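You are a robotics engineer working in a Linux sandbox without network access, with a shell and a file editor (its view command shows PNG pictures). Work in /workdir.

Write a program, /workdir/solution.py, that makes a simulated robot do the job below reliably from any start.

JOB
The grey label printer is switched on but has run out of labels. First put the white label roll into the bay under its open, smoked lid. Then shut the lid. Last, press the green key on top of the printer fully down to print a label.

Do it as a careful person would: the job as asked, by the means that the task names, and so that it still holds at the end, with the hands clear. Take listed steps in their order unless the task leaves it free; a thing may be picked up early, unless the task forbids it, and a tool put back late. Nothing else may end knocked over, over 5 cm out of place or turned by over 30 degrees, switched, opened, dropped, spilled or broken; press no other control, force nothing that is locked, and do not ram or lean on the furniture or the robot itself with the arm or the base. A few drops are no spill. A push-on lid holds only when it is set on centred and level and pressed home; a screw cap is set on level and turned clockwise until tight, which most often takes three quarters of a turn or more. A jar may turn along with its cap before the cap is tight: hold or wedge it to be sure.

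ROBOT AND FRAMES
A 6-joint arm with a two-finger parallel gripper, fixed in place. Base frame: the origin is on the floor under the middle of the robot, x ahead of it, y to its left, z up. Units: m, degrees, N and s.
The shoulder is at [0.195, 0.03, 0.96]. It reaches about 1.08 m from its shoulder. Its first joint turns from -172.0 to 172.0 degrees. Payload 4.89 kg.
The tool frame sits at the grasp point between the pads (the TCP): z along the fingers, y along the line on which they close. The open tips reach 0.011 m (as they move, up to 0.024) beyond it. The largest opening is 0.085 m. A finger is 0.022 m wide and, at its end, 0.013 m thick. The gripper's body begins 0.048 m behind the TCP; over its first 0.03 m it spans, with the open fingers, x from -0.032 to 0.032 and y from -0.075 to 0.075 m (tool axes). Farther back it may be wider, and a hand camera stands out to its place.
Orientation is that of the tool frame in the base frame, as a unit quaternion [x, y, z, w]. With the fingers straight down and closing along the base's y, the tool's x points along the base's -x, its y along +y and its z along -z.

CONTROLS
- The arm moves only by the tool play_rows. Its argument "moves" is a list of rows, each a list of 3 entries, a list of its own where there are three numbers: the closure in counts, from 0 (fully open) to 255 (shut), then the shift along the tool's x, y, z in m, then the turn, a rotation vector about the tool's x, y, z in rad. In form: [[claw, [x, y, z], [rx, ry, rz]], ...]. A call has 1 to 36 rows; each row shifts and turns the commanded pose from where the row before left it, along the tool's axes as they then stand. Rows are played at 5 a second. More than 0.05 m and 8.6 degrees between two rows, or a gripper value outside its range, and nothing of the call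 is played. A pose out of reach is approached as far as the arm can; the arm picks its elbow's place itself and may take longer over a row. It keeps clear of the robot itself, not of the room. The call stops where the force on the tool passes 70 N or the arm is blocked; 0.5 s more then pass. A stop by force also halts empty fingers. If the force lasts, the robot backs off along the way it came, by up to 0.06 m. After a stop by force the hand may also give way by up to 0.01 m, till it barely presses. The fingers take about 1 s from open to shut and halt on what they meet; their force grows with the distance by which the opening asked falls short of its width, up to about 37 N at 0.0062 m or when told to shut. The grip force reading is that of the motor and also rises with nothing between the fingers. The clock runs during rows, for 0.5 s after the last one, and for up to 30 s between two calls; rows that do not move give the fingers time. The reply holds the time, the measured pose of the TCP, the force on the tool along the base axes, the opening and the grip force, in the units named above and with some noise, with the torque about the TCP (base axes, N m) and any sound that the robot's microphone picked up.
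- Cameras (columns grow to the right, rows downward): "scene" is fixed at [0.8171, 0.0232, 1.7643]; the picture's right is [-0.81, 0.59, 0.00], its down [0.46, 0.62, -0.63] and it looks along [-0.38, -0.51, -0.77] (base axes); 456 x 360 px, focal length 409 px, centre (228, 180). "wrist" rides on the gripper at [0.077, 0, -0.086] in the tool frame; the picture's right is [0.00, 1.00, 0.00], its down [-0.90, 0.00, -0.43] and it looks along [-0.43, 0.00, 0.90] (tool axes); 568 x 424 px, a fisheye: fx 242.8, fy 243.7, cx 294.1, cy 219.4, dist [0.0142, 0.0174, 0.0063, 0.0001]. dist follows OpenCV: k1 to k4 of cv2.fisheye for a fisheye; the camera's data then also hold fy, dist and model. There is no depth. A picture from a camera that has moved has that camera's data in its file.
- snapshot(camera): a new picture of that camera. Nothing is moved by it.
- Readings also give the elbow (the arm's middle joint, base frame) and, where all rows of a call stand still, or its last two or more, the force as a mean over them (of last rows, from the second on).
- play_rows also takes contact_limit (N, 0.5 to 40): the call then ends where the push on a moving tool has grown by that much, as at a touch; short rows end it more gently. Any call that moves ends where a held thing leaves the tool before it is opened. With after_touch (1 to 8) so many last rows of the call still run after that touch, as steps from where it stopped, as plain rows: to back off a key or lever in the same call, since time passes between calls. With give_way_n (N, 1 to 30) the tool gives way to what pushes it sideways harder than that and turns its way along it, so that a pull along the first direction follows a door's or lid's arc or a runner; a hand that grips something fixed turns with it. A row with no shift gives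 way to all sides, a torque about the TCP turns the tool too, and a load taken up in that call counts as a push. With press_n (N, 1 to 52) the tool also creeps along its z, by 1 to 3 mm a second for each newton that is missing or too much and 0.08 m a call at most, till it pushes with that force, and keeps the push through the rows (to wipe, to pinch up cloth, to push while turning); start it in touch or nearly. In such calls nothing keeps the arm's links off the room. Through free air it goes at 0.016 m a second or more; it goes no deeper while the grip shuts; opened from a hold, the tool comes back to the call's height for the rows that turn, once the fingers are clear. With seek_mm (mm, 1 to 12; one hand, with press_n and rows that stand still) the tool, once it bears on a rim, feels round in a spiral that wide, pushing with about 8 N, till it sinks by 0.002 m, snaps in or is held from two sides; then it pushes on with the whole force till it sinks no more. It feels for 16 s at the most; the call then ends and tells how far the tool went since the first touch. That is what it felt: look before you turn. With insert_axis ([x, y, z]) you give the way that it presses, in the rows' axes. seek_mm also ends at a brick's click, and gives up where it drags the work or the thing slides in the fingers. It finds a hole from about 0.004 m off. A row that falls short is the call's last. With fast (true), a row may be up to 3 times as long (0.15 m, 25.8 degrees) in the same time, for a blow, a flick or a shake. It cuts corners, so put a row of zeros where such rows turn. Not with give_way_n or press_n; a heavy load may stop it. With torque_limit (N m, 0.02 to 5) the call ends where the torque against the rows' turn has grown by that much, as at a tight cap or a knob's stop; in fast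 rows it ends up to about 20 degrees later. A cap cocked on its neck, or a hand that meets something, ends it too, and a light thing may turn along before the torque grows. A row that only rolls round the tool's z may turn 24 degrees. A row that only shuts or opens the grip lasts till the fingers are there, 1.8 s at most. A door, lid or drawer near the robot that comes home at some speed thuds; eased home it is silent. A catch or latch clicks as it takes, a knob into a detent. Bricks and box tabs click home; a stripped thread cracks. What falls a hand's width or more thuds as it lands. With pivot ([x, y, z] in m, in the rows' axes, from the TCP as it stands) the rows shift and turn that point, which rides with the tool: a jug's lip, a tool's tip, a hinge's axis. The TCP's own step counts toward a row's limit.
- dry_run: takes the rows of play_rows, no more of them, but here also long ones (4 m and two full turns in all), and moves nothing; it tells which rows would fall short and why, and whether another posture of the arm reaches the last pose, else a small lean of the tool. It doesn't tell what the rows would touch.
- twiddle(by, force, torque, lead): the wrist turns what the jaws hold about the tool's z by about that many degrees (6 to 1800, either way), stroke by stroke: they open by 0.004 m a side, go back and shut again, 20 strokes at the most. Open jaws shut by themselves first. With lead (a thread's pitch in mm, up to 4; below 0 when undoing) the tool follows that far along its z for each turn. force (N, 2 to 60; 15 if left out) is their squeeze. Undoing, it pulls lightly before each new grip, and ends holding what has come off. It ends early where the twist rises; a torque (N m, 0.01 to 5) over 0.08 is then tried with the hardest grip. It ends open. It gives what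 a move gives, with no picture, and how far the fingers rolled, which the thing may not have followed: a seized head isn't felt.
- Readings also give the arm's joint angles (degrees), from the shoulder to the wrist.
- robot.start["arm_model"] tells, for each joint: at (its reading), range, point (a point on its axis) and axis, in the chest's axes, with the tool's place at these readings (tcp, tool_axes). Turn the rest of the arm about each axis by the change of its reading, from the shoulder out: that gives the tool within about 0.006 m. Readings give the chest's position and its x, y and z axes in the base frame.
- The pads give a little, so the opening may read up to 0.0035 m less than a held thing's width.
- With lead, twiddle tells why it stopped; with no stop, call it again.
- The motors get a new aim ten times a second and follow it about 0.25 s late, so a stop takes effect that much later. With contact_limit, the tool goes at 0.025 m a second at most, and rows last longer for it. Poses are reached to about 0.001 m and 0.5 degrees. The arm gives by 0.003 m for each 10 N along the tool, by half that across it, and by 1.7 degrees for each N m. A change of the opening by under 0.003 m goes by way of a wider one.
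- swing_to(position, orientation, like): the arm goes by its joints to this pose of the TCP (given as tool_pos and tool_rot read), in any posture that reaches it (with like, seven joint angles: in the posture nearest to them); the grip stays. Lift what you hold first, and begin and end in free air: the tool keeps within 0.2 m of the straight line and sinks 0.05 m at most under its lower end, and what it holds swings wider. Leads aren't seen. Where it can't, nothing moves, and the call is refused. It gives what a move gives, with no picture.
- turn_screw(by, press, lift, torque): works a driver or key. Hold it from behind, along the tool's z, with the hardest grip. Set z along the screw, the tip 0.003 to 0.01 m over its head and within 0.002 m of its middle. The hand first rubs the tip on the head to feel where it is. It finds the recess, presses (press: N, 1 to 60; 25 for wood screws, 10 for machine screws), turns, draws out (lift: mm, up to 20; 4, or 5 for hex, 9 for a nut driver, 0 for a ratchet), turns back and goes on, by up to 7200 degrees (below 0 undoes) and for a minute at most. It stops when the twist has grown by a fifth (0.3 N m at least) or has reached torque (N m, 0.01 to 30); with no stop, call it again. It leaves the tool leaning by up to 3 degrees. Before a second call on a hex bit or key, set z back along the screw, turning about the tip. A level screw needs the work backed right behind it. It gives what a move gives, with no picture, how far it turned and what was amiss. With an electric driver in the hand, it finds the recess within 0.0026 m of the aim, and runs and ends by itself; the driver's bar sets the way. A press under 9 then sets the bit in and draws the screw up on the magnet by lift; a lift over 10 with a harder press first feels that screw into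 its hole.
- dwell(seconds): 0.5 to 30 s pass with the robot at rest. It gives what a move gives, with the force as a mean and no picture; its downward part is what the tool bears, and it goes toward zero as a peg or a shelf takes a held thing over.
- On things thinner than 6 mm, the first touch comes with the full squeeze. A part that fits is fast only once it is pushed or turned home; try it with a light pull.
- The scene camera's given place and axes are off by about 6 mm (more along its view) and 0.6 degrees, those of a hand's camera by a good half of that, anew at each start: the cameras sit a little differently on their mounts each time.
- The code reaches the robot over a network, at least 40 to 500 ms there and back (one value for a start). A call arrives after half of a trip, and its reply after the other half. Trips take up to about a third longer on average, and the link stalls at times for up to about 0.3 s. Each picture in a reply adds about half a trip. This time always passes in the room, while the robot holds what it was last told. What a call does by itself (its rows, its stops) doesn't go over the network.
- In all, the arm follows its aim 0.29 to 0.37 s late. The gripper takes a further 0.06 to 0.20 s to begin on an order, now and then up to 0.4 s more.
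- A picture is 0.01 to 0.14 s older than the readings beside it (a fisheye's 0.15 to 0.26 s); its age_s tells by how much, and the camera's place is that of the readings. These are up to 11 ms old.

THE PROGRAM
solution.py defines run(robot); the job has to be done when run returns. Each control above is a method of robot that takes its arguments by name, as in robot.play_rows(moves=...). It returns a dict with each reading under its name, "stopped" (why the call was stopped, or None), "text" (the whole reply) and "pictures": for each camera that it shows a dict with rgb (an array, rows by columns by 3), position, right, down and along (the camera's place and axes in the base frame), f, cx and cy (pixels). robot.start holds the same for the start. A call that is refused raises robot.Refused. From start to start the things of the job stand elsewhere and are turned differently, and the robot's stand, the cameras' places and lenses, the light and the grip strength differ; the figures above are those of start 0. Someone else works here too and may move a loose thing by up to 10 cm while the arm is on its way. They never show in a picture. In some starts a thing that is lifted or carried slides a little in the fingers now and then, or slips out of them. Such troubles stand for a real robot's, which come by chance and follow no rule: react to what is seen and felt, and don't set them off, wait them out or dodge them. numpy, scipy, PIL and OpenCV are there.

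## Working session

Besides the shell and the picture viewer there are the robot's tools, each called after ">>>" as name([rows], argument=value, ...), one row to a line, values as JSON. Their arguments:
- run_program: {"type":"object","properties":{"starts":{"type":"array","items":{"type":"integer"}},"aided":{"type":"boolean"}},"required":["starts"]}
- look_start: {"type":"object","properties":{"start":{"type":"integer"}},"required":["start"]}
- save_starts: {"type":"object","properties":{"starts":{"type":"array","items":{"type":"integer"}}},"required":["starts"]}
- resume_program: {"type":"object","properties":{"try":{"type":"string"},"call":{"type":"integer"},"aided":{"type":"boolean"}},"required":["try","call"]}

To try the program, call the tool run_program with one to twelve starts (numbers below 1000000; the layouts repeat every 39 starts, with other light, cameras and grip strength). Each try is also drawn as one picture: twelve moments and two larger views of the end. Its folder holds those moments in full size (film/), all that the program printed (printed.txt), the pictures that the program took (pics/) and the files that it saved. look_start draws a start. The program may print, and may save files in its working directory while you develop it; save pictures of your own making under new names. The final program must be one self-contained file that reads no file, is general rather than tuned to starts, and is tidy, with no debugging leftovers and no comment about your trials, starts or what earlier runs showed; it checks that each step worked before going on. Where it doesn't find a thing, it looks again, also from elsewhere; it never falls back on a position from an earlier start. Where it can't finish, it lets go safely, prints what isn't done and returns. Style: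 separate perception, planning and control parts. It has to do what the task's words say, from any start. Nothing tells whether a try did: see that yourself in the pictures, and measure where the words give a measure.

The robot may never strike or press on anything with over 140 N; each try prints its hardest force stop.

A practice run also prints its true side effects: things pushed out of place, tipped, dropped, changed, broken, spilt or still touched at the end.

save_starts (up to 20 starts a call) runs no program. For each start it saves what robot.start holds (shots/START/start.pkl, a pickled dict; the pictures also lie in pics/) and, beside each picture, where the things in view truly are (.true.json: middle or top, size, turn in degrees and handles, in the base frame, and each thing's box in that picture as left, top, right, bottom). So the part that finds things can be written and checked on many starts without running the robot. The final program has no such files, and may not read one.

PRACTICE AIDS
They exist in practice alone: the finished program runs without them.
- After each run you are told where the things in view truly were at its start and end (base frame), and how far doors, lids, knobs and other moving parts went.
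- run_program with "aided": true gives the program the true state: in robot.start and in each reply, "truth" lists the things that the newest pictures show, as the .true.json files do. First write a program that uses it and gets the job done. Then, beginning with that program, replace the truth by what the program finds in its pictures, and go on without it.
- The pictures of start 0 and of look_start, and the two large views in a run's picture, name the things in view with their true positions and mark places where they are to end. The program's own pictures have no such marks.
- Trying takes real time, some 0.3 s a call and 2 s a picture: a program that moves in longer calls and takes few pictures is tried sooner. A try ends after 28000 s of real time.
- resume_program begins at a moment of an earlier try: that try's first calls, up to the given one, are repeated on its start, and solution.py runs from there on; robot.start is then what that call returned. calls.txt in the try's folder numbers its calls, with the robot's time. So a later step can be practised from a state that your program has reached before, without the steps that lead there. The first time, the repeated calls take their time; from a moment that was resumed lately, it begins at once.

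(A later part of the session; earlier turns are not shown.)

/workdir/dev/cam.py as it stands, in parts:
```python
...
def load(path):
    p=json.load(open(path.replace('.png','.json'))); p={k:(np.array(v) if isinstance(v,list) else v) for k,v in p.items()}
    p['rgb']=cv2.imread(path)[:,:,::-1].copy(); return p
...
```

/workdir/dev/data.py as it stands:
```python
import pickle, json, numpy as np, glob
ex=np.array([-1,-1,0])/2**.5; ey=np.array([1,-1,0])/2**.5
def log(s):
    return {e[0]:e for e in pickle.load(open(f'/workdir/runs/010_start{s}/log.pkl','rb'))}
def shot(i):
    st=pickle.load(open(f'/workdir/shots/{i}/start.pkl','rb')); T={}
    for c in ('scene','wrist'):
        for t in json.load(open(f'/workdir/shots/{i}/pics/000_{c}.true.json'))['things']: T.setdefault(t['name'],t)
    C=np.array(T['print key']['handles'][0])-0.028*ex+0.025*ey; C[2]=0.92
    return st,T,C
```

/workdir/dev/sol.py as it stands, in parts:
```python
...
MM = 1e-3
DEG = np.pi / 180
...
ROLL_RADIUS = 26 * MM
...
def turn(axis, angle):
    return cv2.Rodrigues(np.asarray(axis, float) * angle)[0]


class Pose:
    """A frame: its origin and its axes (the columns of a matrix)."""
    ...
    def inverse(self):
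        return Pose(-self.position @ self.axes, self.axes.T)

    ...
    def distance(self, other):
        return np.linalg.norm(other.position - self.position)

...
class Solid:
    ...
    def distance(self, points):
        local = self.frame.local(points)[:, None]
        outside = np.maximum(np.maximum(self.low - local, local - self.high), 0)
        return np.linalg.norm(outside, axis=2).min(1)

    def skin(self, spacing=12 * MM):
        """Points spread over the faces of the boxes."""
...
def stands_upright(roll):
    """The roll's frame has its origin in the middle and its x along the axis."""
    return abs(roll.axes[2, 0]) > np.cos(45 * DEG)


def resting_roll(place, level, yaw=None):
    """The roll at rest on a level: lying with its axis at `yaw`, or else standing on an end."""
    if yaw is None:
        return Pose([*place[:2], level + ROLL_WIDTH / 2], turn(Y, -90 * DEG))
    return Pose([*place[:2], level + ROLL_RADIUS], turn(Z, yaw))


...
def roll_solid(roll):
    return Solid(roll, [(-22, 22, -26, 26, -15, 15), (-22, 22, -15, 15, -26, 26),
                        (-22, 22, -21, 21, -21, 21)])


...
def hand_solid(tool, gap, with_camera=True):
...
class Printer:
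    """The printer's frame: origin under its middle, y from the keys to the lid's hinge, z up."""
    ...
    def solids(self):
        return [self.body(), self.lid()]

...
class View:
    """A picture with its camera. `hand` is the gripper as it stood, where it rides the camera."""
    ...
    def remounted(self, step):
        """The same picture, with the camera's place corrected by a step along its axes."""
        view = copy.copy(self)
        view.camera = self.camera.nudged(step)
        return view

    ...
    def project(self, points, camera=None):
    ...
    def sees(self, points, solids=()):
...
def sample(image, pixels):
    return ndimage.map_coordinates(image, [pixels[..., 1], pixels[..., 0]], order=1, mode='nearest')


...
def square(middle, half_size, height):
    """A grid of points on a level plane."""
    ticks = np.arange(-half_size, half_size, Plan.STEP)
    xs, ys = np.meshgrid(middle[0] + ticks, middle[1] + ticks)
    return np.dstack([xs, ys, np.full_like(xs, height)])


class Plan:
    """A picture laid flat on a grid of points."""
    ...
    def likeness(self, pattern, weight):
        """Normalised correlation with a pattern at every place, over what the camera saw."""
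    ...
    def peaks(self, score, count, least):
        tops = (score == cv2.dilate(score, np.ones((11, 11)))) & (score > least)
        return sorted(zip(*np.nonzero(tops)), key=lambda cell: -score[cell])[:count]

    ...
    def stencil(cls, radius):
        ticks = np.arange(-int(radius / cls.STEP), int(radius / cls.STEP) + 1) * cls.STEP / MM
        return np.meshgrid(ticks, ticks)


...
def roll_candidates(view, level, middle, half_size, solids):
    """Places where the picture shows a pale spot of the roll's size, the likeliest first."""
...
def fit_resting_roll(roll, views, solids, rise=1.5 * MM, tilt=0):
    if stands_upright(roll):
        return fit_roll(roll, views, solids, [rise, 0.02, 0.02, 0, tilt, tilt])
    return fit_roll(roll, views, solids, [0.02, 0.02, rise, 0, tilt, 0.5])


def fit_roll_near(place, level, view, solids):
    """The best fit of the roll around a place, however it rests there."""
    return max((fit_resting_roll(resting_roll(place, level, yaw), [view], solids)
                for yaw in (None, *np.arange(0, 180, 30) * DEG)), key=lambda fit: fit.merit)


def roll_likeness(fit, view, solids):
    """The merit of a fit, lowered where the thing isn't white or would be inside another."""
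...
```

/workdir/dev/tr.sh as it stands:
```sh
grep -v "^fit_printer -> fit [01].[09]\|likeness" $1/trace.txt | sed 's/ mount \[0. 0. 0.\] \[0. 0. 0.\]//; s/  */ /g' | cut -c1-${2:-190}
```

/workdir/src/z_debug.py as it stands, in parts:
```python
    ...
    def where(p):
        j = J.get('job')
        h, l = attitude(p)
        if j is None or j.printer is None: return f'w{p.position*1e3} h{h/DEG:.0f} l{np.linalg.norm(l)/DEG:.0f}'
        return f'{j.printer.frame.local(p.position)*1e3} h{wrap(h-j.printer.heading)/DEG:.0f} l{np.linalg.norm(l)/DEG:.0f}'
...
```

```bash
cd /workdir; sh dev/tr.sh runs/019_start11 170 > /tmp/tr.txt; grep -n "set up\|^!!" /tmp/tr.txt | head -20; awk 'NR>=118 && NR<=235' /tmp/tr.txt | grep -v "^route"
```

```text
142:!! lay_down the roll slipped out of the fingers
143:!! load_roll the roll slipped out of the fingers
243:!! find_roll the roll was not found
244:!! load_roll the roll was not found
333:!! find_roll the roll was not found
334:!! load_roll the roll was not found
427:!! find_roll the roll was not found
428:!! load_roll the roll was not found
518:!! find_roll the roll was not found
519:!! load_roll the roll was not found
625:!! find_roll the roll was not found
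626:!! load_roll the roll was not found
== reach_for
== swing_lid
 play n1 t263 at [ 59. 104.1 256.2] h140 l0 err [0.5 0.1 0.2] F[-0.3 -0.8 -1.1] gap0.1 
 play n29 t270 at [ -0.8 153.2 176.2] h0 l0 err [0.3 0.7 0. ] F[-0.2 -0.9 -0.2] gap0.1 
 play n19 {'contact_limit': 4} t274 at [ -0.3 68.1 163.9] h0 l0 err [ 0.4 -0. 0.2] F[-0.1 -0.6 0.2] gap0.1 
 play n7 t276 at [ 0.5 67.7 213.6] h0 l0 err [-0.4 -0.3 -0.1] F[-0.3 0.4 -0.3] gap0.1 
 play n1 t278 at [ 0.4 67.8 213.6] h0 l0 err [0.1 0. 0. ] F[0.2 0.5 0.5] gap85.0 
 play n34 t290 at [ 0.9 143.6 123.6] h180 l0 err [ 0.3 -0.1 -0. ] F[ 0.5 -0.4 0.3] gap85.0 
grasp [ 1. 143.3 53. ] h-180 l0 xz0.0 gap63 w43 roll [ 1. 143.3 26. ] (13.0s)
 play n1 t292 at [ 0.9 143.6 123.6] h180 l0 err [ 0.3 -0.1 -0. ] F[ 0.9 -1. -0.1] gap63.3 
track_roll -> pose [ 584.7 -586. 946. ] yaw 45.0 (0.2s)
 play n3 t296 at [ 0.9 143.6 123.6] h180 l0 err [ 0.2 -0.2 -0. ] F[-0.1 -1. -1.1] gap63.3 
grasp [ 0.8 143.3 53.2] h-180 l0 xz0.0 gap63 w43 roll [ 0.8 143.3 26.2] (3.3s)
 play n19 {'contact_limit': 3} t301 at [ 1.2 143.6 53.7] h180 l0 err [-0. -0.4 0.6] F[ 0.5 0.7 -0.2] gap63.3 
 play n2 t302 at [ 1.2 143.6 53.9] h180 l0 err [-0. -0.4 0.8] F[-0.3 -0.3 -0.1] gap63.3 
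track_roll -> pose [ 584.6 -585.8 945.8] yaw 45.0 (0.2s)
 play n1 t305 at [ 1.2 143.6 54. ] h180 l0 err [-0. -0.4 0.9] F[ 0.4 -0.8 0. ] gap43.0 
 play n9 t307 at [ 0.7 143.1 123.6] h180 l0 err [-0. 0.3 -0. ] F[ 0.6 1.4 -1. ] gap43.0 
== lay_down
 play n26 t311 at [ 5.2 139.6 218.7] h180 l0 err [211.4 0.5 59.9] F[-1.8 -0.5 0.7] gap0.3 stopped in row 10: the held thing left the tool; the command thud 
!! lay_down the roll slipped out of the fingers
!! load_roll the roll slipped out of the fingers
== get_clear
 play n3 t312 at [ 3.2 140.4 228.9] h180 l0 err [2. 0.7 0.2] F[-0.4 0.3 -0.7] gap0.3 
== load_roll
== swing_lid
 play n33 t323 at [ -0.4 -2. 155. ] h-0 l0 err [ 0.6 -0. -0.6] F[-0.3 -0.4 -0.6] gap0.3 
 play n22 {'contact_limit': 4} t328 at [ 0.1 92.1 187.6] h-0 l0 err [-0.1 -0.1 -0.4] F[ 0.4 0.7 -0.6] gap0.3 
 play n6 t330 at [ -0.4 92.5 227.1] h-0 l0 err [ 0.5 0. -0.9] F[ 0.1 0.2 -0.3] gap0.3 
 play n1 t332 at [ -0.4 92.5 227.1] h-0 l0 err [0. 0. 0.] F[ 0.3 0.7 -0.6] gap85.2 
 play n11 t335 at [ 1. 45.3 212.8] h-0 l0 err [-0.5 -0.3 0.5] F[ 0.5 -0.1 -0.5] gap85.2 
roll_in_bay -> False (1.7s)
== find_roll
 play n23 t343 at [-30.1 133.6 256. ] h100 l0 err [-0. -0.3 0. ] F[ 0.1 0.3 -0.7] gap85.2 
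search_roll -> [[0.49, pose [ 737.8 -687.5 945.6] yaw 44.4], [0.42, pose [ 702.9 -722.8 945.7] yaw 44.4]] (1.8s)
search_roll -> [[0.39, pose [ 698.6 -719.8 955.2] yaw 44.2], [0.26, pose [ 541.4 -684.2 955.9] yaw -15.9]] (1.8s)
search_roll -> [[0.46, pose [ 720.4 -678.9 985.3] yaw 44.4], [0.37, pose [ 689.1 -710.8 985.6] yaw 45.5]] (1.7s)
search_roll -> [[0.51, pose [ 708. -669. 1025.3] yaw 43.5], [0.34, pose [ 667.5 -708.1 1023.9] yaw 44.9]] (1.4s)
track_roll -> None (6.8s)
search_roll -> [[0.70, pose [984.5 -9.4 946.2] yaw -9.0], [0.51, pose [998.6 -93.8 946.1] yaw 2.3], [0.45, pose [908.5 19.8 945.7] yaw 124.3], [0.00, pose [ 417.2 -451.8 
 play n21 t358 at [-613.9 -26.3 273. ] h0 l24 err [ 0.7 -0.2 -1.3] F[ 0.6 -0.5 -0.2] gap85.2 
 play n4 t360 at [-612.9 -27.3 273.9] h-0 l24 err [-0.7 -0.2 -0.4] F[ 0. -0.8 0.6] gap85.2 
search_roll -> [[0.57, pose [1029.5 -91.7 945.8] yaw 41.2], [0.54, pose [1146.1 -0.8 945.2] yaw 46.6]] (1.6s)
search_roll -> [[0.56, pose [1027.3 -91.3 955.8] yaw 135.2], [-0.16, pose [1141. -8.6 956. ] yaw -45.3]] (1.5s)
search_roll -> [[0.48, pose [1000.8 -82.7 986. ] yaw 41.0], [0.40, pose [1110.1 2.8 985.3] yaw 45.2]] (1.5s)
search_roll -> [[0.48, pose [ 974.5 -72.9 1023.2] yaw 43.2], [-0.45, pose [1075.4 6. 1023.8] yaw 44.7]] (1.6s)
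track_roll -> None (6.3s)
 play n21 t371 at [ 3.2 21.4 311.4] h-4 l0 err [-3.5 2. 0.5] F[ 0.7 -0.5 -0.5] gap85.2 
 play n4 t373 at [ 1.6 25.3 310.6] h-4 l0 err [ 0.4 0.3 -0.3] F[ 0.6 -0.1 -0.3] gap85.2 
search_roll -> [[0.68, pose [ 314. -792.4 945.9] yaw 138.2], [0.65, pose [ 451.4 -746.8 946.1] yaw 25.0], [0.46, pose [1028.5 -299.4 941.2] yaw 0.0 UP], [0.00, pose [ 452
 play n14 t381 at [315.7 88.7 263. ] h-0 l12 err [ 0.1 0. -0.1] F[0.3 0.2 0.1] gap85.2 
search_roll -> [[0.62, pose [ 299.8 -810.4 946.1] yaw 47.0], [0.39, pose [ 376.4 -855.7 947.1] yaw 122.0]] (1.7s)
search_roll -> [[0.65, pose [ 379. -848.2 957.9] yaw 63.5], [0.63, pose [ 298.5 -807.3 955.6] yaw 48.0]] (1.7s)
search_roll -> [[0.64, pose [ 425. -751.5 987.1] yaw 116.6], [0.56, pose [ 364.7 -835.2 987.7] yaw 71.9]] (1.8s)
search_roll -> [[0.75, pose [ 349.9 -816. 1023.7] yaw 62.4], [0.62, pose [ 401. -749.6 1024.6] yaw 111.3]] (1.7s)
track_roll -> None (6.9s)
 play n9 t390 at [194.9 151.7 261.1] h-0 l12 err [ 0.1 -0.6 -0.3] F[ 0. -0.2 -0.8] gap85.2 
search_roll -> [[0.50, pose [ 396.4 -858.6 946.5] yaw 62.6], [0.43, pose [ 470.9 -763. 946.1] yaw 21.5]] (1.6s)
search_roll -> [[0.56, pose [ 389.6 -849.1 958. ] yaw 150.5], [0.43, pose [ 461.1 -745.4 956. ] yaw 23.5]] (1.5s)
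search_roll -> [[0.62, pose [ 387.6 -829.7 987.3] yaw 152.0], [0.51, pose [ 441.9 -747.6 987. ] yaw 108.8]] (1.5s)
search_roll -> [[0.57, pose [ 387.6 -807.7 1021.6] yaw 151.3], [0.55, pose [ 436.6 -727.7 1026. ] yaw 113.2]] (1.6s)
track_roll -> None (6.3s)
 play n17 t401 at [-257. 41.3 311.6] h17 l0 err [0.5 0. 0.7] F[ 0. 0.4 -0.3] gap85.2 
search_roll -> [[0.67, pose [1140.4 -46.3 946.5] yaw 41.9], [0.60, pose [ 954.8 -549.5 946.1] yaw 46.4], [0.56, pose [1016.4 -105.6 945.8] yaw -36.9], [0.49, pose [ 390.6
 play n15 t410 at [-651.2 49.8 282.6] h0 l36 err [ 0.6 -0.9 1.5] F[ 0.6 0.1 -0.1] gap85.2 
 play n4 t411 at [-651.9 49. 280.8] h0 l36 err [ 0.6 0.2 -0.3] F[ 0.8 0.6 -0.8] gap85.2 
search_roll -> [[0.57, pose [1034.1 -92.8 946. ] yaw -43.3], [0.55, pose [1159.4 -4.9 945.4] yaw 44.6]] (1.6s)
search_roll -> [[0.56, pose [1029.3 -90.7 955.7] yaw 136.0], [0.48, pose [1151.3 -4.8 955.3] yaw 45.5]] (1.5s)
search_roll -> [[0.43, pose [1128.2 -4.7 985.5] yaw 44.8], [0.43, pose [1088.7 -163.8 981.3] yaw 0.0 UP]] (1.4s)
search_roll -> [[0.26, pose [1108.4 31.5 1024. ] yaw 45.9], [-0.43, pose [1098.8 -4. 1024. ] yaw 44.4]] (1.5s)
track_roll -> None (6.2s)
 play n20 t422 at [-144.5 -183.5 309.4] h12 l0 err [-0.2 0.7 -1.5] F[-0.7 -0.4 0.3] gap85.2 
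 play n4 t424 at [-144.9 -183.6 311.4] h12 l0 err [0. 1. 0.5] F[0. 0. 0.3] gap85.2 
search_roll -> [[0.67, pose [ 310.3 -781. 945.4] yaw 45.6], [0.60, pose [ 450.4 -738.6 945.7] yaw 26.9], [0.60, pose [ 383.8 -832.8 945.8] yaw 134.3], [0.00, pose [ 451.5
 play n17 t432 at [259.9 5.9 313.1] h-25 l0 err [0.3 0.6 2.2] F[ 0. -0.9 0. ] gap85.2 
 play n4 t433 at [260.9 5.6 310.8] h-25 l0 err [-0.6 0.1 -0.1] F[ 0.4 -0.5 0.2] gap85.2 
search_roll -> [[0.71, pose [ 949.3 -555.8 945.5] yaw 42.6], [0.65, pose [ 302.9 -804.4 945.9] yaw 48.2], [0.63, pose [ 384.7 -853.8 947. ] yaw 67.0], [0.50, pose [ 459.4
 play n19 t442 at [-238.8 244.3 267.9] h-0 l36 err [-0.9 -0.4 0.3] F[ 0.8 0.2 -0.4] gap85.2 
search_roll -> [[0.76, pose [ 954.5 -550.7 945.8] yaw 45.8], [0.58, pose [ 994.2 -506.3 945.9] yaw 47.2]] (1.5s)
search_roll -> [[0.76, pose [ 947. -545.9 955.3] yaw 45.5], [0.60, pose [ 984.8 -503.5 955.4] yaw 46.7]] (1.4s)
search_roll -> [[0.60, pose [ 925.3 -531.5 983.3] yaw 44.0], [0.39, pose [ 940.9 -487.5 982.2] yaw 0.0 UP]] (1.6s)
search_roll -> [[0.50, pose [ 881.6 -778. 1025.4] yaw 115.1], [0.48, pose [ 902.4 -515. 1024.4] yaw 47.8]] (1.2s)
track_roll -> pose [ 954.8 -550.9 945.5] yaw 45.9 (5.9s)
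 play n8 t450 at [-322.8 205.6 267.9] h-0 l36 err [-0.4 -0.3 0.3] F[ 0.5 0. -0.5] gap85.2 
 play n9 t453 at [-213.3 127.8 267.1] h-0 l36 err [-0.2 -0.5 -0.5] F[-1.3 -0.6 0.3] gap85.2 
 play n9 t456 at [-146.8 245.4 267.6] h-0 l36 err [-0.1 -1.1 -0. ] F[ 0.2 -0.6 0.8] gap85.2 
confirm_roll -> None (0.4s)
 play n28 t463 at [311.1 111.4 262.2] h-180 l12 err [-0.2 -0.8 -0.4] F[-1.1 -0.5 -0.3] gap85.2 
search_roll -> [[0.75, pose [ 308.6 -820.6 946.1] yaw 139.6], [0.53, pose [ 367.6 -866.4 945.8] yaw 146.6]] (1.7s)
search_roll -> [[0.76, pose [ 311.1 -820.2 955.8] yaw -40.4], [0.46, pose [ 372.3 -866.7 955.8] yaw 58.5]] (2.1s)
search_roll -> [[0.67, pose [ 318.3 -818.5 984.6] yaw 139.7], [0.50, pose [ 398.2 -854.7 986. ] yaw 60.9]] (1.7s)
search_roll -> [[0.76, pose [ 388.9 -851.2 1027. ] yaw 61.6], [0.74, pose [ 439.1 -781.4 1026. ] yaw 24.0]] (1.9s)
track_roll -> None (7.6s)
 play n40 t481 at [-472.7 -48.3 309.2] h94 l0 err [ 1.2 -1.1 -1.7] F[0.3 0.2 0.8] gap85.2 
 play n4 t482 at [-472.7 -50.2 311.2] h94 l0 err [-0.2 0.2 0.3] F[0.1 0.1 0.1] gap85.2 
search_roll -> [[0.76, pose [1010.5 -482.8 945.4] yaw 49.0], [0.60, pose [ 964.8 -534.8 945.6] yaw 53.4], [0.54, pose [1057.3 -279.3 945.9] yaw 40.1], [0.39, pose [ 951. 
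```

View /workdir/runs/019_start11/film.png

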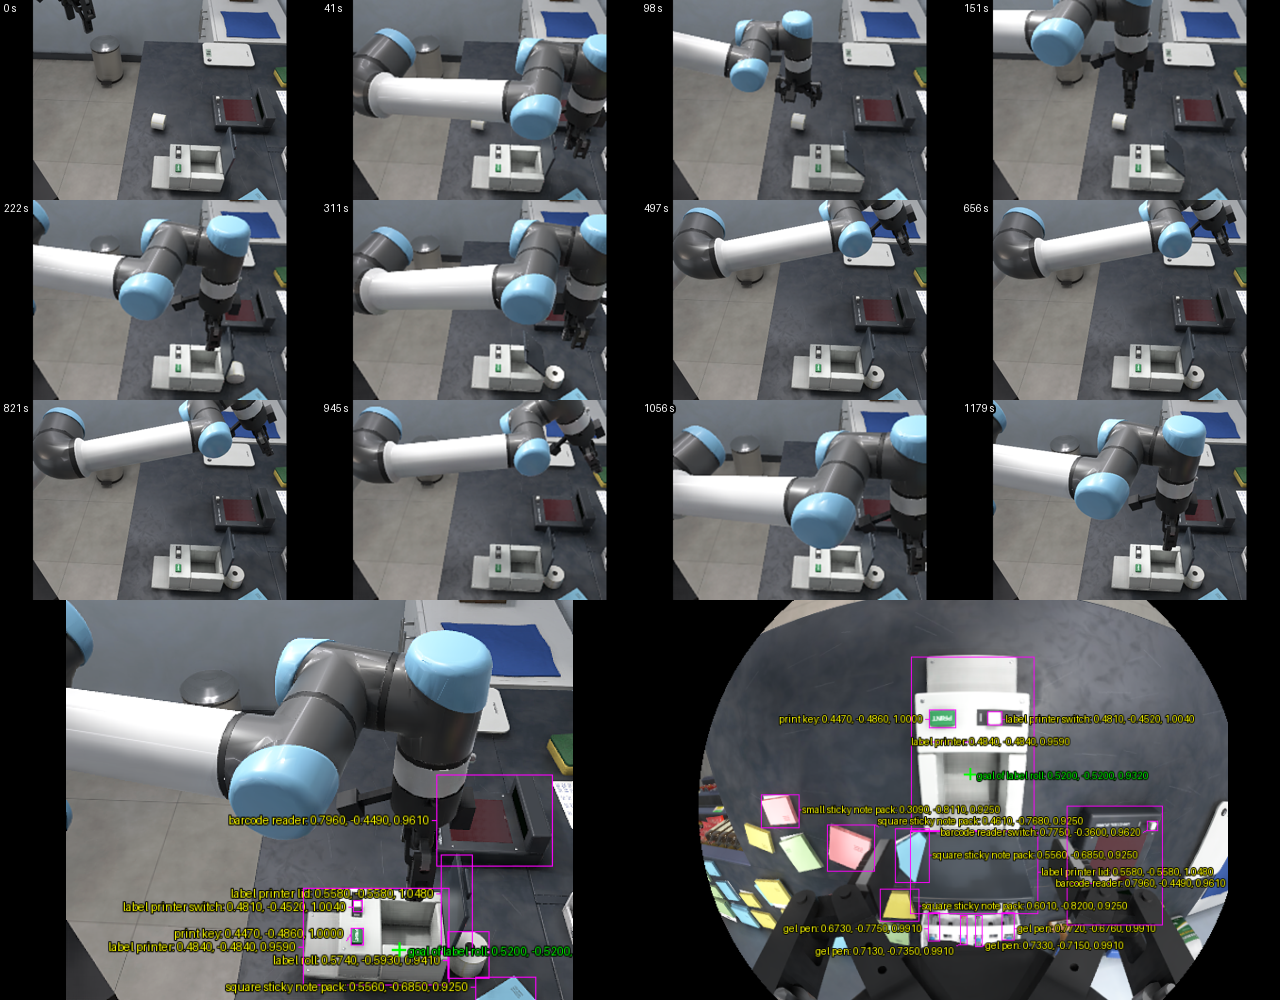

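```bash
cd /workdir; grep -n "snapshot" runs/019_start11/calls.txt | awk '$2>330 && $2<360'; ls runs/019_start11/pics | grep png | sed -n 20,40p | tr '\n' ' '; cat dev/tile.py; cat dev/t15.py | head -30; cat dev/viz.py
```

```text
138:138 335.0 s snapshot
141:141 342.6 s snapshot
142:142 349.5 s snapshot
146:146 359.8 s snapshot
088_wrist.png 094_wrist.png 118_wrist.png 120_wrist.png 121_scene.png 124_wrist.png 128_wrist.png 131_wrist.png 134_wrist.png 146_wrist.png 152_wrist.png 168_wrist.png 171_wrist.png 172_scene.png 176_wrist.png 181_wrist.png 184_wrist.png 187_wrist.png 191_wrist.png 195_wrist.png 200_wrist.png import sys,cv2,numpy as np
out=sys.argv[1]; cols=int(sys.argv[2]); ims=[cv2.imread(f) for f in sys.argv[3:]]
h=max(i.shape[0] for i in ims); w=max(i.shape[1] for i in ims)
T=[]
for f,i in zip(sys.argv[3:],ims):
    t=np.zeros((h,w,3),np.uint8); t[:i.shape[0],:i.shape[1]]=i; cv2.putText(t,'/'.join(f.split('/')[-3:]).replace('pics/',''),(3,14),0,0.45,(0,255,255),1); T.append(t)
while len(T)%cols: T.append(T[0]*0)
cv2.imwrite(out,np.vstack([np.hstack(T[r:r+cols]) for r in range(0,len(T),cols)]))
from t1 import *
import viz,glob
def loadr(f):
    vs,level,middle,known=pickle.load(open(f,'rb')); V=[]
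    for pic,cp,ca,hp,ha in vs:
        v=View(pic,hand_solid(Pose(hp,ha),.085,False)); v.camera=Pose(cp,ca); V.append(v)
    P=Printer(Pose(*known[0])); roll=Pose(*known[2])
    return V,level,middle,P,roll
def draw(R,V,level,middle):
    occ=R.field.T==0; H=np.where(occ.any(0),(occ.sum(0)-1)*8,0)
    pl=Plan(V[0],square(middle,R.HALF_SIZE,level)); g=np.dstack([np.clip(pl.white*pl.seen,0,255)]*3).astype(np.uint8)
    im=cv2.applyColorMap(np.uint8(H/230*255),cv2.COLORMAP_TURBO)[:,:,::-1]
    return cv2.resize(np.where(occ.any(0)[...,None],im,g),None,fx=2.1,fy=2.1,interpolation=0)
if __name__=='__main__':
    ims=[]
    for f in sorted(glob.glob('/workdir/runs/015_*/relief*.pkl')):
        V,level,middle,P,roll=loadr(f); t=time.time()
        R=Relief(V,level,middle,[*P.solids(),roll_solid(roll)]); ims.append(draw(R,V,level,middle))
    print(time.time()-t); viz.sheet(ims,5)
import cv2, numpy as np
from sol import *
def crop(v,frame,outline_of,so,half=None,size=320,label=''):
    o=outline_of(frame,v,so); px=v.project(frame.place(o.points)); c=v.project(frame.position)
    if half is None: half=max(15,np.abs(px-c).max()*1.4) if len(px) else 40
    k=size/2/half; M=np.array([[k,0,size/2-k*c[0]],[0,k,size/2-k*c[1]]])
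    im=cv2.warpAffine(v.rgb.astype(np.uint8),M,(size,size),flags=cv2.INTER_CUBIC)
    if len(px):
        fo,ac,ct=find_steps(v,frame,o,2)
        for p,q,cc in zip(px,fo,ct):
            cv2.circle(im,tuple(int(x) for x in M@np.r_[p,1]),1,(255,0,0),-1); cv2.circle(im,tuple(int(x) for x in M@np.r_[q,1]),1,(0,255,0) if cc>.12 else (0,0,255),-1)
    cv2.putText(im,label,(2,12),0,.45,(255,255,0),1)
    return im
def sheet(ims,cols,out='/workdir/dev/t.png'):
    while len(ims)%cols: ims.append(ims[0]*0)
    cv2.imwrite(out,np.vstack([np.hstack(ims[r:r+cols]) for r in range(0,len(ims),cols)])[:,:,::-1])
```

```bash
cd /workdir; python3 dev/tile.py dev/t.png 2 runs/019_start11/pics/171_wrist.png runs/019_start11/pics/172_scene.png; cat dev/t1.py | head -40; cat runs/019_start11/pics/172_scene.json | head -c 700; sh dev/tr.sh runs/019_start11 400 | grep -n "search_roll" | sed -n 8,14p
```

```text
import sys,time; sys.path.insert(0,'/workdir/dev')
from data import *; from sol import *; import sol
np.set_printoptions(precision=2,suppress=True,linewidth=200)
def tool(e): return Pose(e[2],Rotation.from_quat(e[3]).as_matrix())
def view(e,gap=0.085,mount=np.zeros(6)): return View(e[4],hand_solid(tool(e),gap,False),mount)
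MS=np.array([4*MM,4*MM,6*MM,.5*DEG,.5*DEG,.5*DEG])
def cal(s,tags=('cal0','cal1','cal2','cal3'),zs=3*MM):
    L=log(s); st,T,C=shot(s); F=Pose(C,turn(Z,-135*DEG))
    V=[view(L[t]) for t in tags]
    f=fit_outline(printer_outline,F.nudged([.002,-.003,0,0,0,.02]),V,[.02,.02,zs,0,0,.2],[Printer(F).lid()],MS,reaches=(10,6,4,3,2,2))
    return L,F,V,f
if __name__=='__main__':
  R={}
  for s in (0,3,7,19,20,29,34,35):
    t=time.time(); L,F,V,f=cal(s); d=F.step_to(f.frame)
    print(s,'err',d[:3]*1000,'yaw %.2f'%np.degrees(d[5]),'mount',f.mount[:3]*1000,np.degrees(f.mount[3:]),'sup %.2f'%f.support,f.count,'%.1fs'%(time.time()-t))
    for k,e in enumerate(PRINTER_EDGES):
        for vi,v in enumerate(V):
            v=v.remounted(f.mount); E=sol.PRINTER_EDGES; sol.PRINTER_EDGES=[e]; o=printer_outline(f.frame,v,[Printer(F).lid()]); sol.PRINTER_EDGES=E
            if len(o.points)<2: continue
            found,ac,c=find_steps(v,f.frame,o,3); px=v.project(f.frame.place(o.points)); sc=((v.project(f.frame.place(o.points+MM*o.darker))-px)*ac).sum(1)
            R.setdefault((k,vi),[]).append((np.median(((found-px)*ac).sum(1)/sc),np.median(c)))
  for k,e in enumerate(PRINTER_EDGES):
    print(e[0],e[1],e[2],' | '.join('%5.2f±%.2f c%.2f'%(np.mean(R[k,v],0)[0],np.std(R[k,v],0)[0],np.mean(R[k,v],0)[1]) if (k,v) in R else ' '*16 for v in range(4)))
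{"position": [0.1419, -0.7549, 1.6814], "right": [0.7398, -0.6729, 0.0], "down": [-0.4753, -0.5225, -0.7079], "along": [0.4763, 0.5237, -0.7063], "f": 494.5, "cx": 228.0, "cy": 180.0, "age_s": 0.109}162:search_roll -> [[0.51, pose [ 708. -669. 1025.3] yaw 43.5], [0.34, pose [ 667.5 -708.1 1023.9] yaw 44.9]] (1.4s)
164:search_roll -> [[0.70, pose [984.5 -9.4 946.2] yaw -9.0], [0.51, pose [998.6 -93.8 946.1] yaw 2.3], [0.45, pose [908.5 19.8 945.7] yaw 124.3], [0.00, pose [ 417.2 -451.8 945.9] yaw 132.9]] (3.1s)
168:search_roll -> [[0.57, pose [1029.5 -91.7 945.8] yaw 41.2], [0.54, pose [1146.1 -0.8 945.2] yaw 46.6]] (1.6s)
169:search_roll -> [[0.56, pose [1027.3 -91.3 955.8] yaw 135.2], [-0.16, pose [1141. -8.6 956. ] yaw -45.3]] (1.5s)
170:search_roll -> [[0.48, pose [1000.8 -82.7 986. ] yaw 41.0], [0.40, pose [1110.1 2.8 985.3] yaw 45.2]] (1.5s)
171:search_roll -> [[0.48, pose [ 974.5 -72.9 1023.2] yaw 43.2], [-0.45, pose [1075.4 6. 1023.8] yaw 44.7]] (1.6s)
176:search_roll -> [[0.68, pose [ 314. -792.4 945.9] yaw 138.2], [0.65, pose [ 451.4 -746.8 946.1] yaw 25.0], [0.46, pose [1028.5 -299.4 941.2] yaw 0.0 UP], [0.00, pose [ 452.8 -413.7 945.8] yaw 44.5]] (3.8s)
```

View /workdir/dev/t.png

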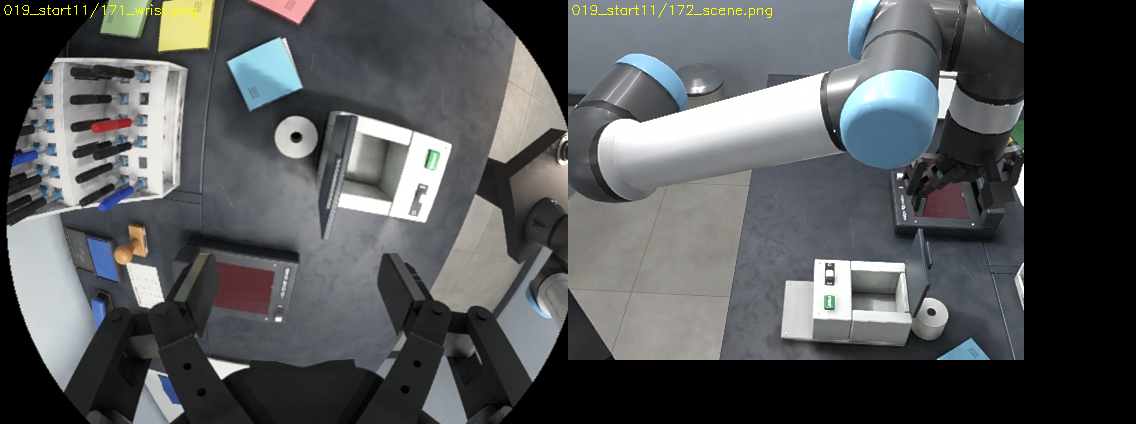

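```bash
cd /workdir; grep "^calibrate" runs/019_start11/trace.txt; cat runs/019_start11/pics/171_wrist.json; echo; cat dev/runs.py; cat dev/data.py; ls runs; ls shots | wc -l
```

```text
calibrate -> fit 0.99 n1084 [ 483.9 -484.   919.9] mount [-2.5  3.  -1.5] [0.1 0.1 0.1] (0.5s)
{"position": [0.5556, -0.6197, 1.262], "right": [-0.8187, 0.5742, 0.0044], "down": [0.5212, 0.7398, 0.4254], "along": [0.241, 0.3505, -0.905], "f": 242.8, "cx": 294.1, "cy": 219.4, "fy": 243.7, "dist": [0.0142, 0.0174, 0.0063, 0.0001], "model": "fisheye", "age_s": 0.217}
from t1 import *
from cam import load
import glob,re,os
def run_views(run):
    """calibrated wrist views of a run, with printer"""
    d=f'/workdir/runs/{run}'; tr=open(d+'/trace.txt').read()
    m=re.search(r'calibrate -> fit \S+ \S+ \[(.*?)\]',tr); C=np.array(m.group(1).split(),float)*MM
    fs=sorted(glob.glob(d+'/pics/*_wrist.png')); pics=[load(f) for f in fs]
    p0=pics[0]; s=int(run.split('start')[1]); 
    c0=View(p0).camera; camrel=Pose([.077,0,-.086],np.diag([-1,1,-1]).T@c0.axes)
    V=[View(p) for p in pics]
    for v in V: v.hand=hand_solid(v.camera@camrel.inverse(),.085,False)
    f=calibrate(Printer(Pose(C,turn(Z,-135*DEG))),V[1:6])
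    return Printer(f.frame),[v.remounted(f.mount) for v in V],fs
import pickle, json, numpy as np, glob
ex=np.array([-1,-1,0])/2**.5; ey=np.array([1,-1,0])/2**.5
def log(s):
    return {e[0]:e for e in pickle.load(open(f'/workdir/runs/010_start{s}/log.pkl','rb'))}
def shot(i):
    st=pickle.load(open(f'/workdir/shots/{i}/start.pkl','rb')); T={}
    for c in ('scene','wrist'):
        for t in json.load(open(f'/workdir/shots/{i}/pics/000_{c}.true.json'))['things']: T.setdefault(t['name'],t)
    C=np.array(T['print key']['handles'][0])-0.028*ex+0.025*ey; C[2]=0.92
    return st,T,C
003_start1
004_start1
005_start1
006_start12
007_start12
008_start26
009_start26
010_start0
010_start19
010_start20
010_start29
010_start3
010_start34
010_start35
010_start7
011_start3
012_start0
012_start19
012_start29
012_start34
012_start38
012_start7
013_start38
014_start19
014_start29
014_start38
015_start19
015_start68
016_start20
016_start3
017_start11
017_start20
018_start11
019_start11
39
```

```bash
cd /workdir/dev; cat > t18.py <<'EOF'
from t1 import *
from cam import load
import viz,glob
d='/workdir/runs/019_start11/pics/'
P=Printer(Pose([.4839,-.484,.9199],turn(Z,-135*DEG))); mount=np.r_[-.0025,.003,-.0015,np.full(3,.1*DEG)]
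c0=View(load(d+'000_wrist.png')).camera; camrel=Pose([.077,0,-.086],np.diag([-1,1,-1]).T@c0.axes)
def V(f):
    v=View(load(f))
    if 'wrist' in f: v.hand=hand_solid(v.camera@camrel.inverse(),.085,False); v=v.remounted(mount)
    return v
truth=resting_roll([.574,-.593],.92)
if __name__=='__main__':
  for f in sorted(glob.glob(d+'*.png')):
    n=int(f.split('/')[-1][:3])
    if not 168<=n<=262: continue
    v=V(f); so=P.solids()
    vis=v.sees(roll_solid(truth).skin(),so).mean()
    if vis<.3: continue
    c=roll_candidates(v,.92,P.frame.position,.65,so)
    rank=[i for i,p in enumerate(c) if np.linalg.norm((p-truth.position)[:2])<.03]
    fit=fit_roll_near(truth.position+[.008,.005,0],.92,v,so)
    print(f[-13:],'vis %.2f'%vis,'rank',rank,'fit %.2f n%d'%(roll_likeness(fit,v,so),fit.count),stands_upright(fit.frame),(fit.frame.position-truth.position)*1e3)
EOF
python3 t18.py
```

```text
171_wrist.png vis 1.00 rank [] fit 1.00 n56 True [-1.18  0.62  0.18]
172_scene.png vis 0.83 rank [] fit 0.95 n59 True [11.03 -0.71  0.1 ]
184_wrist.png vis 0.89 rank [] fit 0.96 n55 True [-0.29  2.15  0.02]
187_wrist.png vis 0.92 rank [] fit 0.93 n61 True [-0.82  1.56  0.07]
191_wrist.png vis 0.31 rank [] fit 0.60 n33 True [-1.16  0.8   0.02]
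204_wrist.png vis 0.51 rank [] fit 0.73 n40 True [0.04 1.8  0.05]
214_wrist.png vis 0.44 rank [] fit 0.71 n39 True [-0.48  1.26 -0.15]
220_wrist.png vis 1.00 rank [] fit 1.00 n56 True [-1.49 -0.14  0.  ]
230_scene.png vis 0.83 rank [5] fit 0.95 n59 True [11.05 -0.57  0.12]
238_wrist.png vis 1.00 rank [5] fit 1.00 n56 True [-1.46  0.42  0.15]
239_scene.png vis 0.83 rank [] fit 0.95 n59 True [11.03 -0.72  0.1 ]
250_wrist.png vis 0.89 rank [] fit 1.00 n55 True [0.17 1.89 0.04]
253_wrist.png vis 0.94 rank [] fit 0.95 n62 True [-1.07  1.37  0.06]
256_wrist.png vis 0.31 rank [] fit 0.60 n33 True [-1.35  1.    0.01]
```

```bash
cd /workdir/dev; ls ../runs/016_start3/ ../runs/016_start3/pics | tr '\n' ' '; echo; cat t4.py | head -30; python3 -c "
from data import *
st,T,C=shot(0); print(T['label roll'], list(T))
L=log(0); print(list(L))"; grep -n "^confirm_roll\|^calibrate\|^== \(find\|reach\|lay\)" ../runs/016_start3/trace.txt; cat ../runs/016_start3/printed.txt
```

```text
../runs/016_start3/: calls.txt film film.png pics printed.txt solution.py trace.txt  ../runs/016_start3/pics: 000_scene.json 000_scene.png 000_wrist.json 000_wrist.png 004_wrist.json 004_wrist.png 009_wrist.json 009_wrist.png 014_wrist.json 014_wrist.png 019_wrist.json 019_wrist.png 023_wrist.json 023_wrist.png 026_wrist.json 026_wrist.png 030_wrist.json 030_wrist.png 035_wrist.json 035_wrist.png 040_wrist.json 040_wrist.png 043_wrist.json 043_wrist.png 049_wrist.json 049_wrist.png 056_wrist.json 056_wrist.png 073_wrist.json 073_wrist.png 075_wrist.json 075_wrist.png 076_scene.json 076_scene.png 080_wrist.json 080_wrist.png 083_wrist.json 083_wrist.png 086_wrist.json 086_wrist.png 090_wrist.json 090_wrist.png 096_wrist.json 096_wrist.png 102_wrist.json 102_wrist.png 118_wrist.json 118_wrist.png 122_wrist.json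 122_wrist.png 125_wrist.json 125_wrist.png 129_wrist.json 129_wrist.png 132_wrist.json 132_wrist.png 138_wrist.json 138_wrist.png 145_wrist.json 145_wrist.png 151_wrist.json 151_wrist.png 163_wrist.json 163_wrist.png 166_wrist.json 166_wrist.png 177_wrist.json 177_wrist.png 183_wrist.json 183_wrist.png 
from t1 import *
def rollerr(f,T):
    r=T['label roll']; d=(f.frame.position-r['centre'])*1000
    a=(np.degrees(bearing(f.frame.axes[:,0]))-r['yaw']+90)%180-90
    return d,(None if stands_upright(f.frame) else a)
if __name__=='__main__':
 for i in range(39):
    st,T,C=shot(i); F=Pose(C,turn(Z,-135*DEG)); tl=Pose(st['tool_pos'],Rotation.from_quat(st['tool_rot']).as_matrix())
    line='%2d'%i
    for cam in ('scene',):
        t=time.time()
        v=View(st['pictures'][cam],hand_solid(tl,.085,cam=='scene'))
        F=fit_outline(printer_outline,F,[v],[.02,.02,.002,0,0,.1],[Printer(F).lid()],reaches=(8,6,4,3,2,2)).frame
        so=Printer(F).solids()
        cs=roll_candidates(v,.92,[.1,0],.9,so)
        for c in cs:
            f=fit_roll_near(c,.92,[v],so); d,a=rollerr(f,T)
            ok=np.linalg.norm(d[:2])<35
            line+=' [%s%.2f n%d]'%('OK %.0f,%s '%(np.linalg.norm(d[:2]),'up' if a is None else '%.0fdeg'%a) if ok else '',f.support,f.count)
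    print(line,'%.1fs'%(time.time()-t))
{'name': 'label roll', 'centre': [0.772, -0.34, 0.945], 'size': [0.043, 0.051, 0.051], 'yaw': -163.0, 'tilt': 0, 'foot_top_z': [0.92, 0.971], 'box': [120, 293, 153, 327]} ['label roll', 'label printer lid', 'print key', 'label printer switch', 'label printer']
['cal0', 'cal1', 'cal2', 'cal3', 'roll_hi', 'roll_lo', 'roll_at', 'held', 'over_bay', 'loaded', 'behind', 'shut']
24:calibrate -> fit 1.00 n1062 [ 449.4 -520.   919.5] mount [4.1 2.7 3.3] [ 0.1 -0.2  0. ] (0.6s)
28:== find_roll
50:confirm_roll -> pose [ 463.9 -365.2  945.5] yaw 14.7 (0.6s)
52:== reach_for
85:== find_roll
99:confirm_roll -> pose [ 538.7 -397.4  941. ] yaw 0.0 UP (0.6s)
101:== reach_for
117:== lay_down
131:== find_roll
143:confirm_roll -> pose [ 311.1 -600.8  945.5] yaw 109.7 (0.9s)
145:== reach_for
scenario ('up', (-150, -20))
set up at 129.6
[]
```

```bash
cd /workdir/dev; cat > mkset.py <<'EOF'
from t1 import *
from cam import load
import glob,re,os
S=[]
def hand_for(v,camrel): return hand_solid(v.camera@camrel.inverse(),.085,False)
for i in range(39):
    st,T,C=shot(i); P=Printer(Pose(C,turn(Z,-135*DEG))); tl=Pose(st['tool_pos'],Rotation.from_quat(st['tool_rot']).as_matrix())
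    if 'label roll' not in T: continue
    for cam in ('scene','wrist'):
        v=View(st['pictures'][cam],hand_solid(tl,.085,cam=='scene'))
        r=resting_roll(T['label roll']['centre'],.92,T['label roll']['yaw']*DEG)
        if v.sees(roll_solid(r).skin(),P.solids()).mean()<.5: continue
        f=fit_resting_roll(r,[v],P.solids())
        if f.merit>.7: S.append((f'shot{i}{cam}',v.picture,v.camera,v.hand.frame,cam,P.frame,f.frame))
for d in sorted(glob.glob('/workdir/runs/01[4-9]_*')):
    if not os.path.exists(d+'/trace.txt'): continue
    tr=open(d+'/trace.txt').read()
    m=re.search(r'calibrate -> fit \S+ \S+ \[(.*?)\] mount \[(.*?)\] \[(.*?)\]',tr)
    if not m: continue
    C=np.array(m.group(1).split(),float)*MM; mount=np.r_[np.array(m.group(2).split(),float)*MM,np.array(m.group(3).split(),float)*DEG]
    P=Printer(Pose(C,turn(Z,-135*DEG)))
    rolls=[]
    for m in re.finditer(r'(?:confirm|track)_roll -> pose \[(.*?)\] yaw (\S+)( UP)?',tr):
        r=resting_roll(np.array(m.group(1).split(),float)*MM,.92,None if m.group(3) else float(m.group(2))*DEG)
        if all(r.distance(o)>.02 for o in rolls): rolls.append(r)
    if '019' in d: rolls=[r for r in rolls if r.position[0]<.7]+[resting_roll([.574,-.593],.92)]
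    if '015' in d or '014' in d: rolls=rolls[:2]
    c0=View(load(d+'/pics/000_wrist.png')).camera; camrel=Pose([.077,0,-.086],np.diag([-1,1,-1]).T@c0.axes)
    for fn in sorted(glob.glob(d+'/pics/*.png'))[2:60]:
        v=View(load(fn)); cam='wrist' if 'wrist' in fn else 'scene'
        if cam=='wrist': v.hand=hand_for(v,camrel); v=v.remounted(mount)
        for r in rolls:
            if v.sees(roll_solid(r).skin(),P.solids()).mean()<.5: continue
            f=fit_resting_roll(r,[v],P.solids())
            if roll_likeness(f,v,P.solids())>.85 and f.frame.distance(r)<.02:
                S.append((fn[14:],v.picture,v.camera,v.hand.frame if v.hand else None,cam,P.frame,f.frame)); break
pickle.dump([(n,p,(c.position,c.axes),h and (h.position,h.axes),cam,(P.position,P.axes),(r.position,r.axes)) for n,p,c,h,cam,P,r in S],open('set.pkl','wb'))
print(len(S), sum(stands_upright(s[-1]) for s in S), sum(s[4]=='scene' for s in S))
EOF
python3 mkset.py
cat > t19.py <<'EOF'
from t1 import *
def dataset():
    for n,p,c,h,cam,P,r in pickle.load(open('set.pkl','rb')):
        v=View(p,h and hand_solid(Pose(*h),.085,cam=='scene')); v.camera=Pose(*c)
        yield n,v,Printer(Pose(*P)),Pose(*r)
def old(plan):
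    radius = np.hypot(*Plan.stencil(0.055))
    core, ring = radius < 22, (radius > 38) & (radius < 55)
    score = plan.likeness(1.0 * core, core / core.sum() + ring / ring.sum())
    pale = cv2.blur(plan.white * plan.seen, (7, 7))
    return score*pale/pale.max()
def mk(k,close,off,inner=38,pw=1):
  def f(plan):
    xs,ys=Plan.stencil(.055); radius=np.hypot(xs,ys); ang=np.arctan2(ys,xs)
    w=plan.white*plan.seen
    if close: w=ndimage.grey_closing(w,close)
    w=np.log(w+off)
    def mean(mask,unseen):
        g=lambda im: cv2.filter2D(np.float32(im),-1,np.float32(mask/mask.sum()),borderType=cv2.BORDER_CONSTANT)
        tot=g(plan.seen); return np.where(tot>.3,g(w*plan.seen)/np.maximum(tot,1e-3),unseen)
    core=mean(radius<20,0)
    sect=np.array([mean((radius>inner)&(radius<inner+14)&(np.cos(ang-a)>.92),np.nan) for a in np.arange(8)*np.pi/4])
    con=core-sect; n=np.isfinite(con).sum(0); srt=np.sort(con,0)
    idx=np.clip(np.rint(k*(n-1)),0,7).astype(int)
    return np.nan_to_num(np.take_along_axis(srt,idx[None],0)[0])*(n>2)
  return f
if __name__=='__main__':
    D={'old':old}
    for k in (0,.15,.3):
        for close in (0,5):
            for off in (20,100): D[f'k{k} c{close} o{off}']=mk(k,close,off)
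    R={k:[] for k in D}; names=[]
    for n,v,P,r in dataset():
        plan=Plan(v,square(P.frame.position,.65,P.level+ROLL_RADIUS),P.solids()); names.append(n)
        for k,f in D.items():
            c=[plan.points[x] for x in plan.peaks(np.float32(f(plan)),30,.0)]
            R[k].append(next((i for i,p in enumerate(c) if np.linalg.norm((p-r.position)[:2])<.022),30))
    for k,r in R.items():
        r=np.array(r); print('%-16s'%k,[(r<=j).sum() for j in (0,1,2,3,5,9,29)],len(r))
    pickle.dump((R,names),open('R.pkl','wb'))
EOF
time python3 t19.py
```

```text
261 17 44
Still running in the background as job /tmp/bash_jobs.1000/ab0d832e41ad (pid 4234).
```

```bash
cat /tmp/bash_jobs.1000/ab0d832e41ad/stdout /tmp/bash_jobs.1000/ab0d832e41ad/stderr
```

```text
261 17 44
old              [np.int64(216), np.int64(221), np.int64(224), np.int64(224), np.int64(228), np.int64(233), np.int64(236)] 261
k0 c0 o20        [np.int64(147), np.int64(191), np.int64(226), np.int64(237), np.int64(248), np.int64(252), np.int64(252)] 261
k0 c0 o100       [np.int64(167), np.int64(220), np.int64(234), np.int64(241), np.int64(249), np.int64(250), np.int64(250)] 261
k0 c5 o20        [np.int64(152), np.int64(209), np.int64(231), np.int64(243), np.int64(246), np.int64(250), np.int64(250)] 261
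k0 c5 o100       [np.int64(169), np.int64(219), np.int64(236), np.int64(244), np.int64(247), np.int64(248), np.int64(248)] 261
k0.15 c0 o20     [np.int64(139), np.int64(171), np.int64(192), np.int64(208), np.int64(234), np.int64(242), np.int64(242)] 261
k0.15 c0 o100    [np.int64(159), np.int64(197), np.int64(214), np.int64(226), np.int64(240), np.int64(241), np.int64(242)] 261
k0.15 c5 o20     [np.int64(148), np.int64(183), np.int64(206), np.int64(219), np.int64(242), np.int64(243), np.int64(244)] 261
k0.15 c5 o100    [np.int64(168), np.int64(205), np.int64(223), np.int64(232), np.int64(242), np.int64(244), np.int64(245)] 261
k0.3 c0 o20      [np.int64(130), np.int64(167), np.int64(185), np.int64(199), np.int64(223), np.int64(242), np.int64(246)] 261
k0.3 c0 o100     [np.int64(155), np.int64(177), np.int64(192), np.int64(209), np.int64(230), np.int64(242), np.int64(242)] 261
k0.3 c5 o20      [np.int64(133), np.int64(172), np.int64(187), np.int64(199), np.int64(220), np.int64(239), np.int64(241)] 261
k0.3 c5 o100     [np.int64(155), np.int64(179), np.int64(196), np.int64(212), np.int64(232), np.int64(240), np.int64(242)] 261

real	18m5.291s
user	17m27.568s
sys	0m36.088s
```

```bash
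cd /workdir/dev; cat > t20.py <<'EOF'
from t19 import *
out=[]
for n,v,P,r in dataset():
    pts=square(P.frame.position,.65,P.level+ROLL_RADIUS); plan=Plan(v,pts,P.solids())
    px=v.project(pts); hi=sample(cv2.GaussianBlur(v.rgb.max(2),(0,0),.6),px)
    c=(r.position-pts[0,0])[:2]/Plan.STEP
    out.append((n,np.uint8(plan.white),np.uint8(hi),plan.seen,c,stands_upright(r),(v.eye-pts[0,0])/Plan.STEP))
pickle.dump(out,open('plans.pkl','wb'))
EOF
time timeout 570 python3 t20.py
```

```text
real	2m49.323s
user	2m32.263s
sys	0m16.219s
```

```bash
cd /workdir/dev; cat > t21.py <<'EOF'
from t1 import *
PL=pickle.load(open('plans.pkl','rb'))
xs,ys=Plan.stencil(.055); radius=np.hypot(xs,ys); ang=np.arctan2(ys,xs)
def crop(e):
    n,w,hi,seen,c,up,eye=e
    p=Plan.__new__(Plan); p.white=np.float32(w); p.hi=np.float32(hi); p.seen=seen; return p
def old(plan):
    core, ring = radius < 22, (radius > 38) & (radius < 55)
    score = plan.likeness(1.0 * core, core / core.sum() + ring / ring.sum())
    pale = cv2.blur(plan.white * plan.seen, (7, 7))
    return score*pale/pale.max()
def g(im,mask): return cv2.filter2D(np.float32(im),-1,np.float32(mask/mask.sum()),borderType=cv2.BORDER_CONSTANT)
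def mk(ch=1,close=5,rc=22,inner=38,outer=52,mix=.5,off=100):
  def f(plan):
    w=np.maximum(plan.white-ch*(plan.hi-plan.white),0)*plan.seen
    if close: w=cv2.morphologyEx(np.float32(w),cv2.MORPH_CLOSE,np.ones((close,close)))
    w=np.log(w+off)*plan.seen
    def mean(mask):
        tot=g(plan.seen,mask); return np.where(tot>.3,g(w,mask)/np.maximum(tot,1e-3),np.nan)
    core=mean(radius<rc); ring=(radius>inner)&(radius<outer)
    palest=np.fmax.reduce([mean(ring&(np.cos(ang-a)>.85)) for a in np.arange(8)*np.pi/4])
    return np.nan_to_num(core-mix*palest-(1-mix)*mean(ring))
  return f
def mk2(ch=1,close=5,pw=.5):
  def f(plan):
    p=Plan.__new__(Plan); p.seen=plan.seen
    w=np.maximum(plan.white-ch*(plan.hi-plan.white),0)*plan.seen
    if close: w=cv2.morphologyEx(np.float32(w),cv2.MORPH_CLOSE,np.ones((close,close)))
    p.white=w
    core, ring = radius < 22, (radius > 38) & (radius < 55)
    score = p.likeness(1.0 * core, core / core.sum() + ring / ring.sum())
    pale = cv2.blur(p.white * p.seen, (7, 7))
    return score*(np.maximum(pale,0)/pale.max())**pw
  return f
def ev(name,f,show=False):
    R=[];E=[]
    for e in PL:
        p=crop(e); s=np.float32(f(p)); c=p.peaks(s,30,.01)
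        d=[np.hypot(x[1]-e[4][0],x[0]-e[4][1])*4 for x in c]
        i=next((i for i,x in enumerate(d) if x<22),30); R.append(i); E.append(d[i] if i<30 else np.nan)
        if show and i>2: print('   ',e[0],e[5],i,'%.0f'%min(d))
    R=np.array(R); up=np.array([e[5] for e in PL])
    print('%-28s'%name,[int((R<=j).sum()) for j in (0,1,2,3,5,9,29)],'up',[int((R[up]<=j).sum()) for j in (0,1,3,9)],'err %.1f %.1f'%tuple(np.nanpercentile(E,[50,90])),flush=True)
if __name__=='__main__':
    ev('old',old)
    for ch in (0,1):
        for close in (0,5): ev(f'ncc ch{ch} c{close}',mk2(ch,close))
    ev('ncc pw0',mk2(1,5,0)); ev('ncc pw1',mk2(1,5,1))
    for mix in (0,.5,1): ev(f'sect mix{mix}',mk(mix=mix))
EOF
time timeout 570 python3 t21.py
```

```text
old                          [216, 221, 224, 224, 228, 233, 236] up [8, 8, 8, 14] err 9.2 16.4
ncc ch0 c0                   [215, 224, 224, 227, 228, 232, 235] up [8, 8, 9, 13] err 8.4 15.7
ncc ch0 c5                   [223, 233, 236, 236, 236, 236, 236] up [12, 16, 16, 16] err 8.4 15.7
ncc ch1 c0                   [215, 223, 229, 229, 231, 235, 235] up [8, 8, 11, 16] err 8.8 15.8
ncc ch1 c5                   [220, 233, 235, 235, 235, 235, 235] up [11, 16, 16, 16] err 8.5 15.8
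ncc pw0                      [225, 236, 238, 238, 240, 240, 240] up [13, 15, 17, 17] err 8.2 15.8
ncc pw1                      [220, 226, 230, 232, 233, 233, 233] up [10, 13, 14, 15] err 9.3 16.3
sect mix0                    [184, 222, 233, 235, 236, 238, 238] up [12, 15, 17, 17] err 7.9 14.5
sect mix0.5                  [197, 236, 240, 241, 243, 243, 243] up [12, 17, 17, 17] err 7.3 13.8
sect mix1                    [186, 239, 242, 244, 247, 247, 247] up [10, 17, 17, 17] err 7.1 15.1
real	6m42.820s
user	6m26.244s
sys	0m16.115s
```

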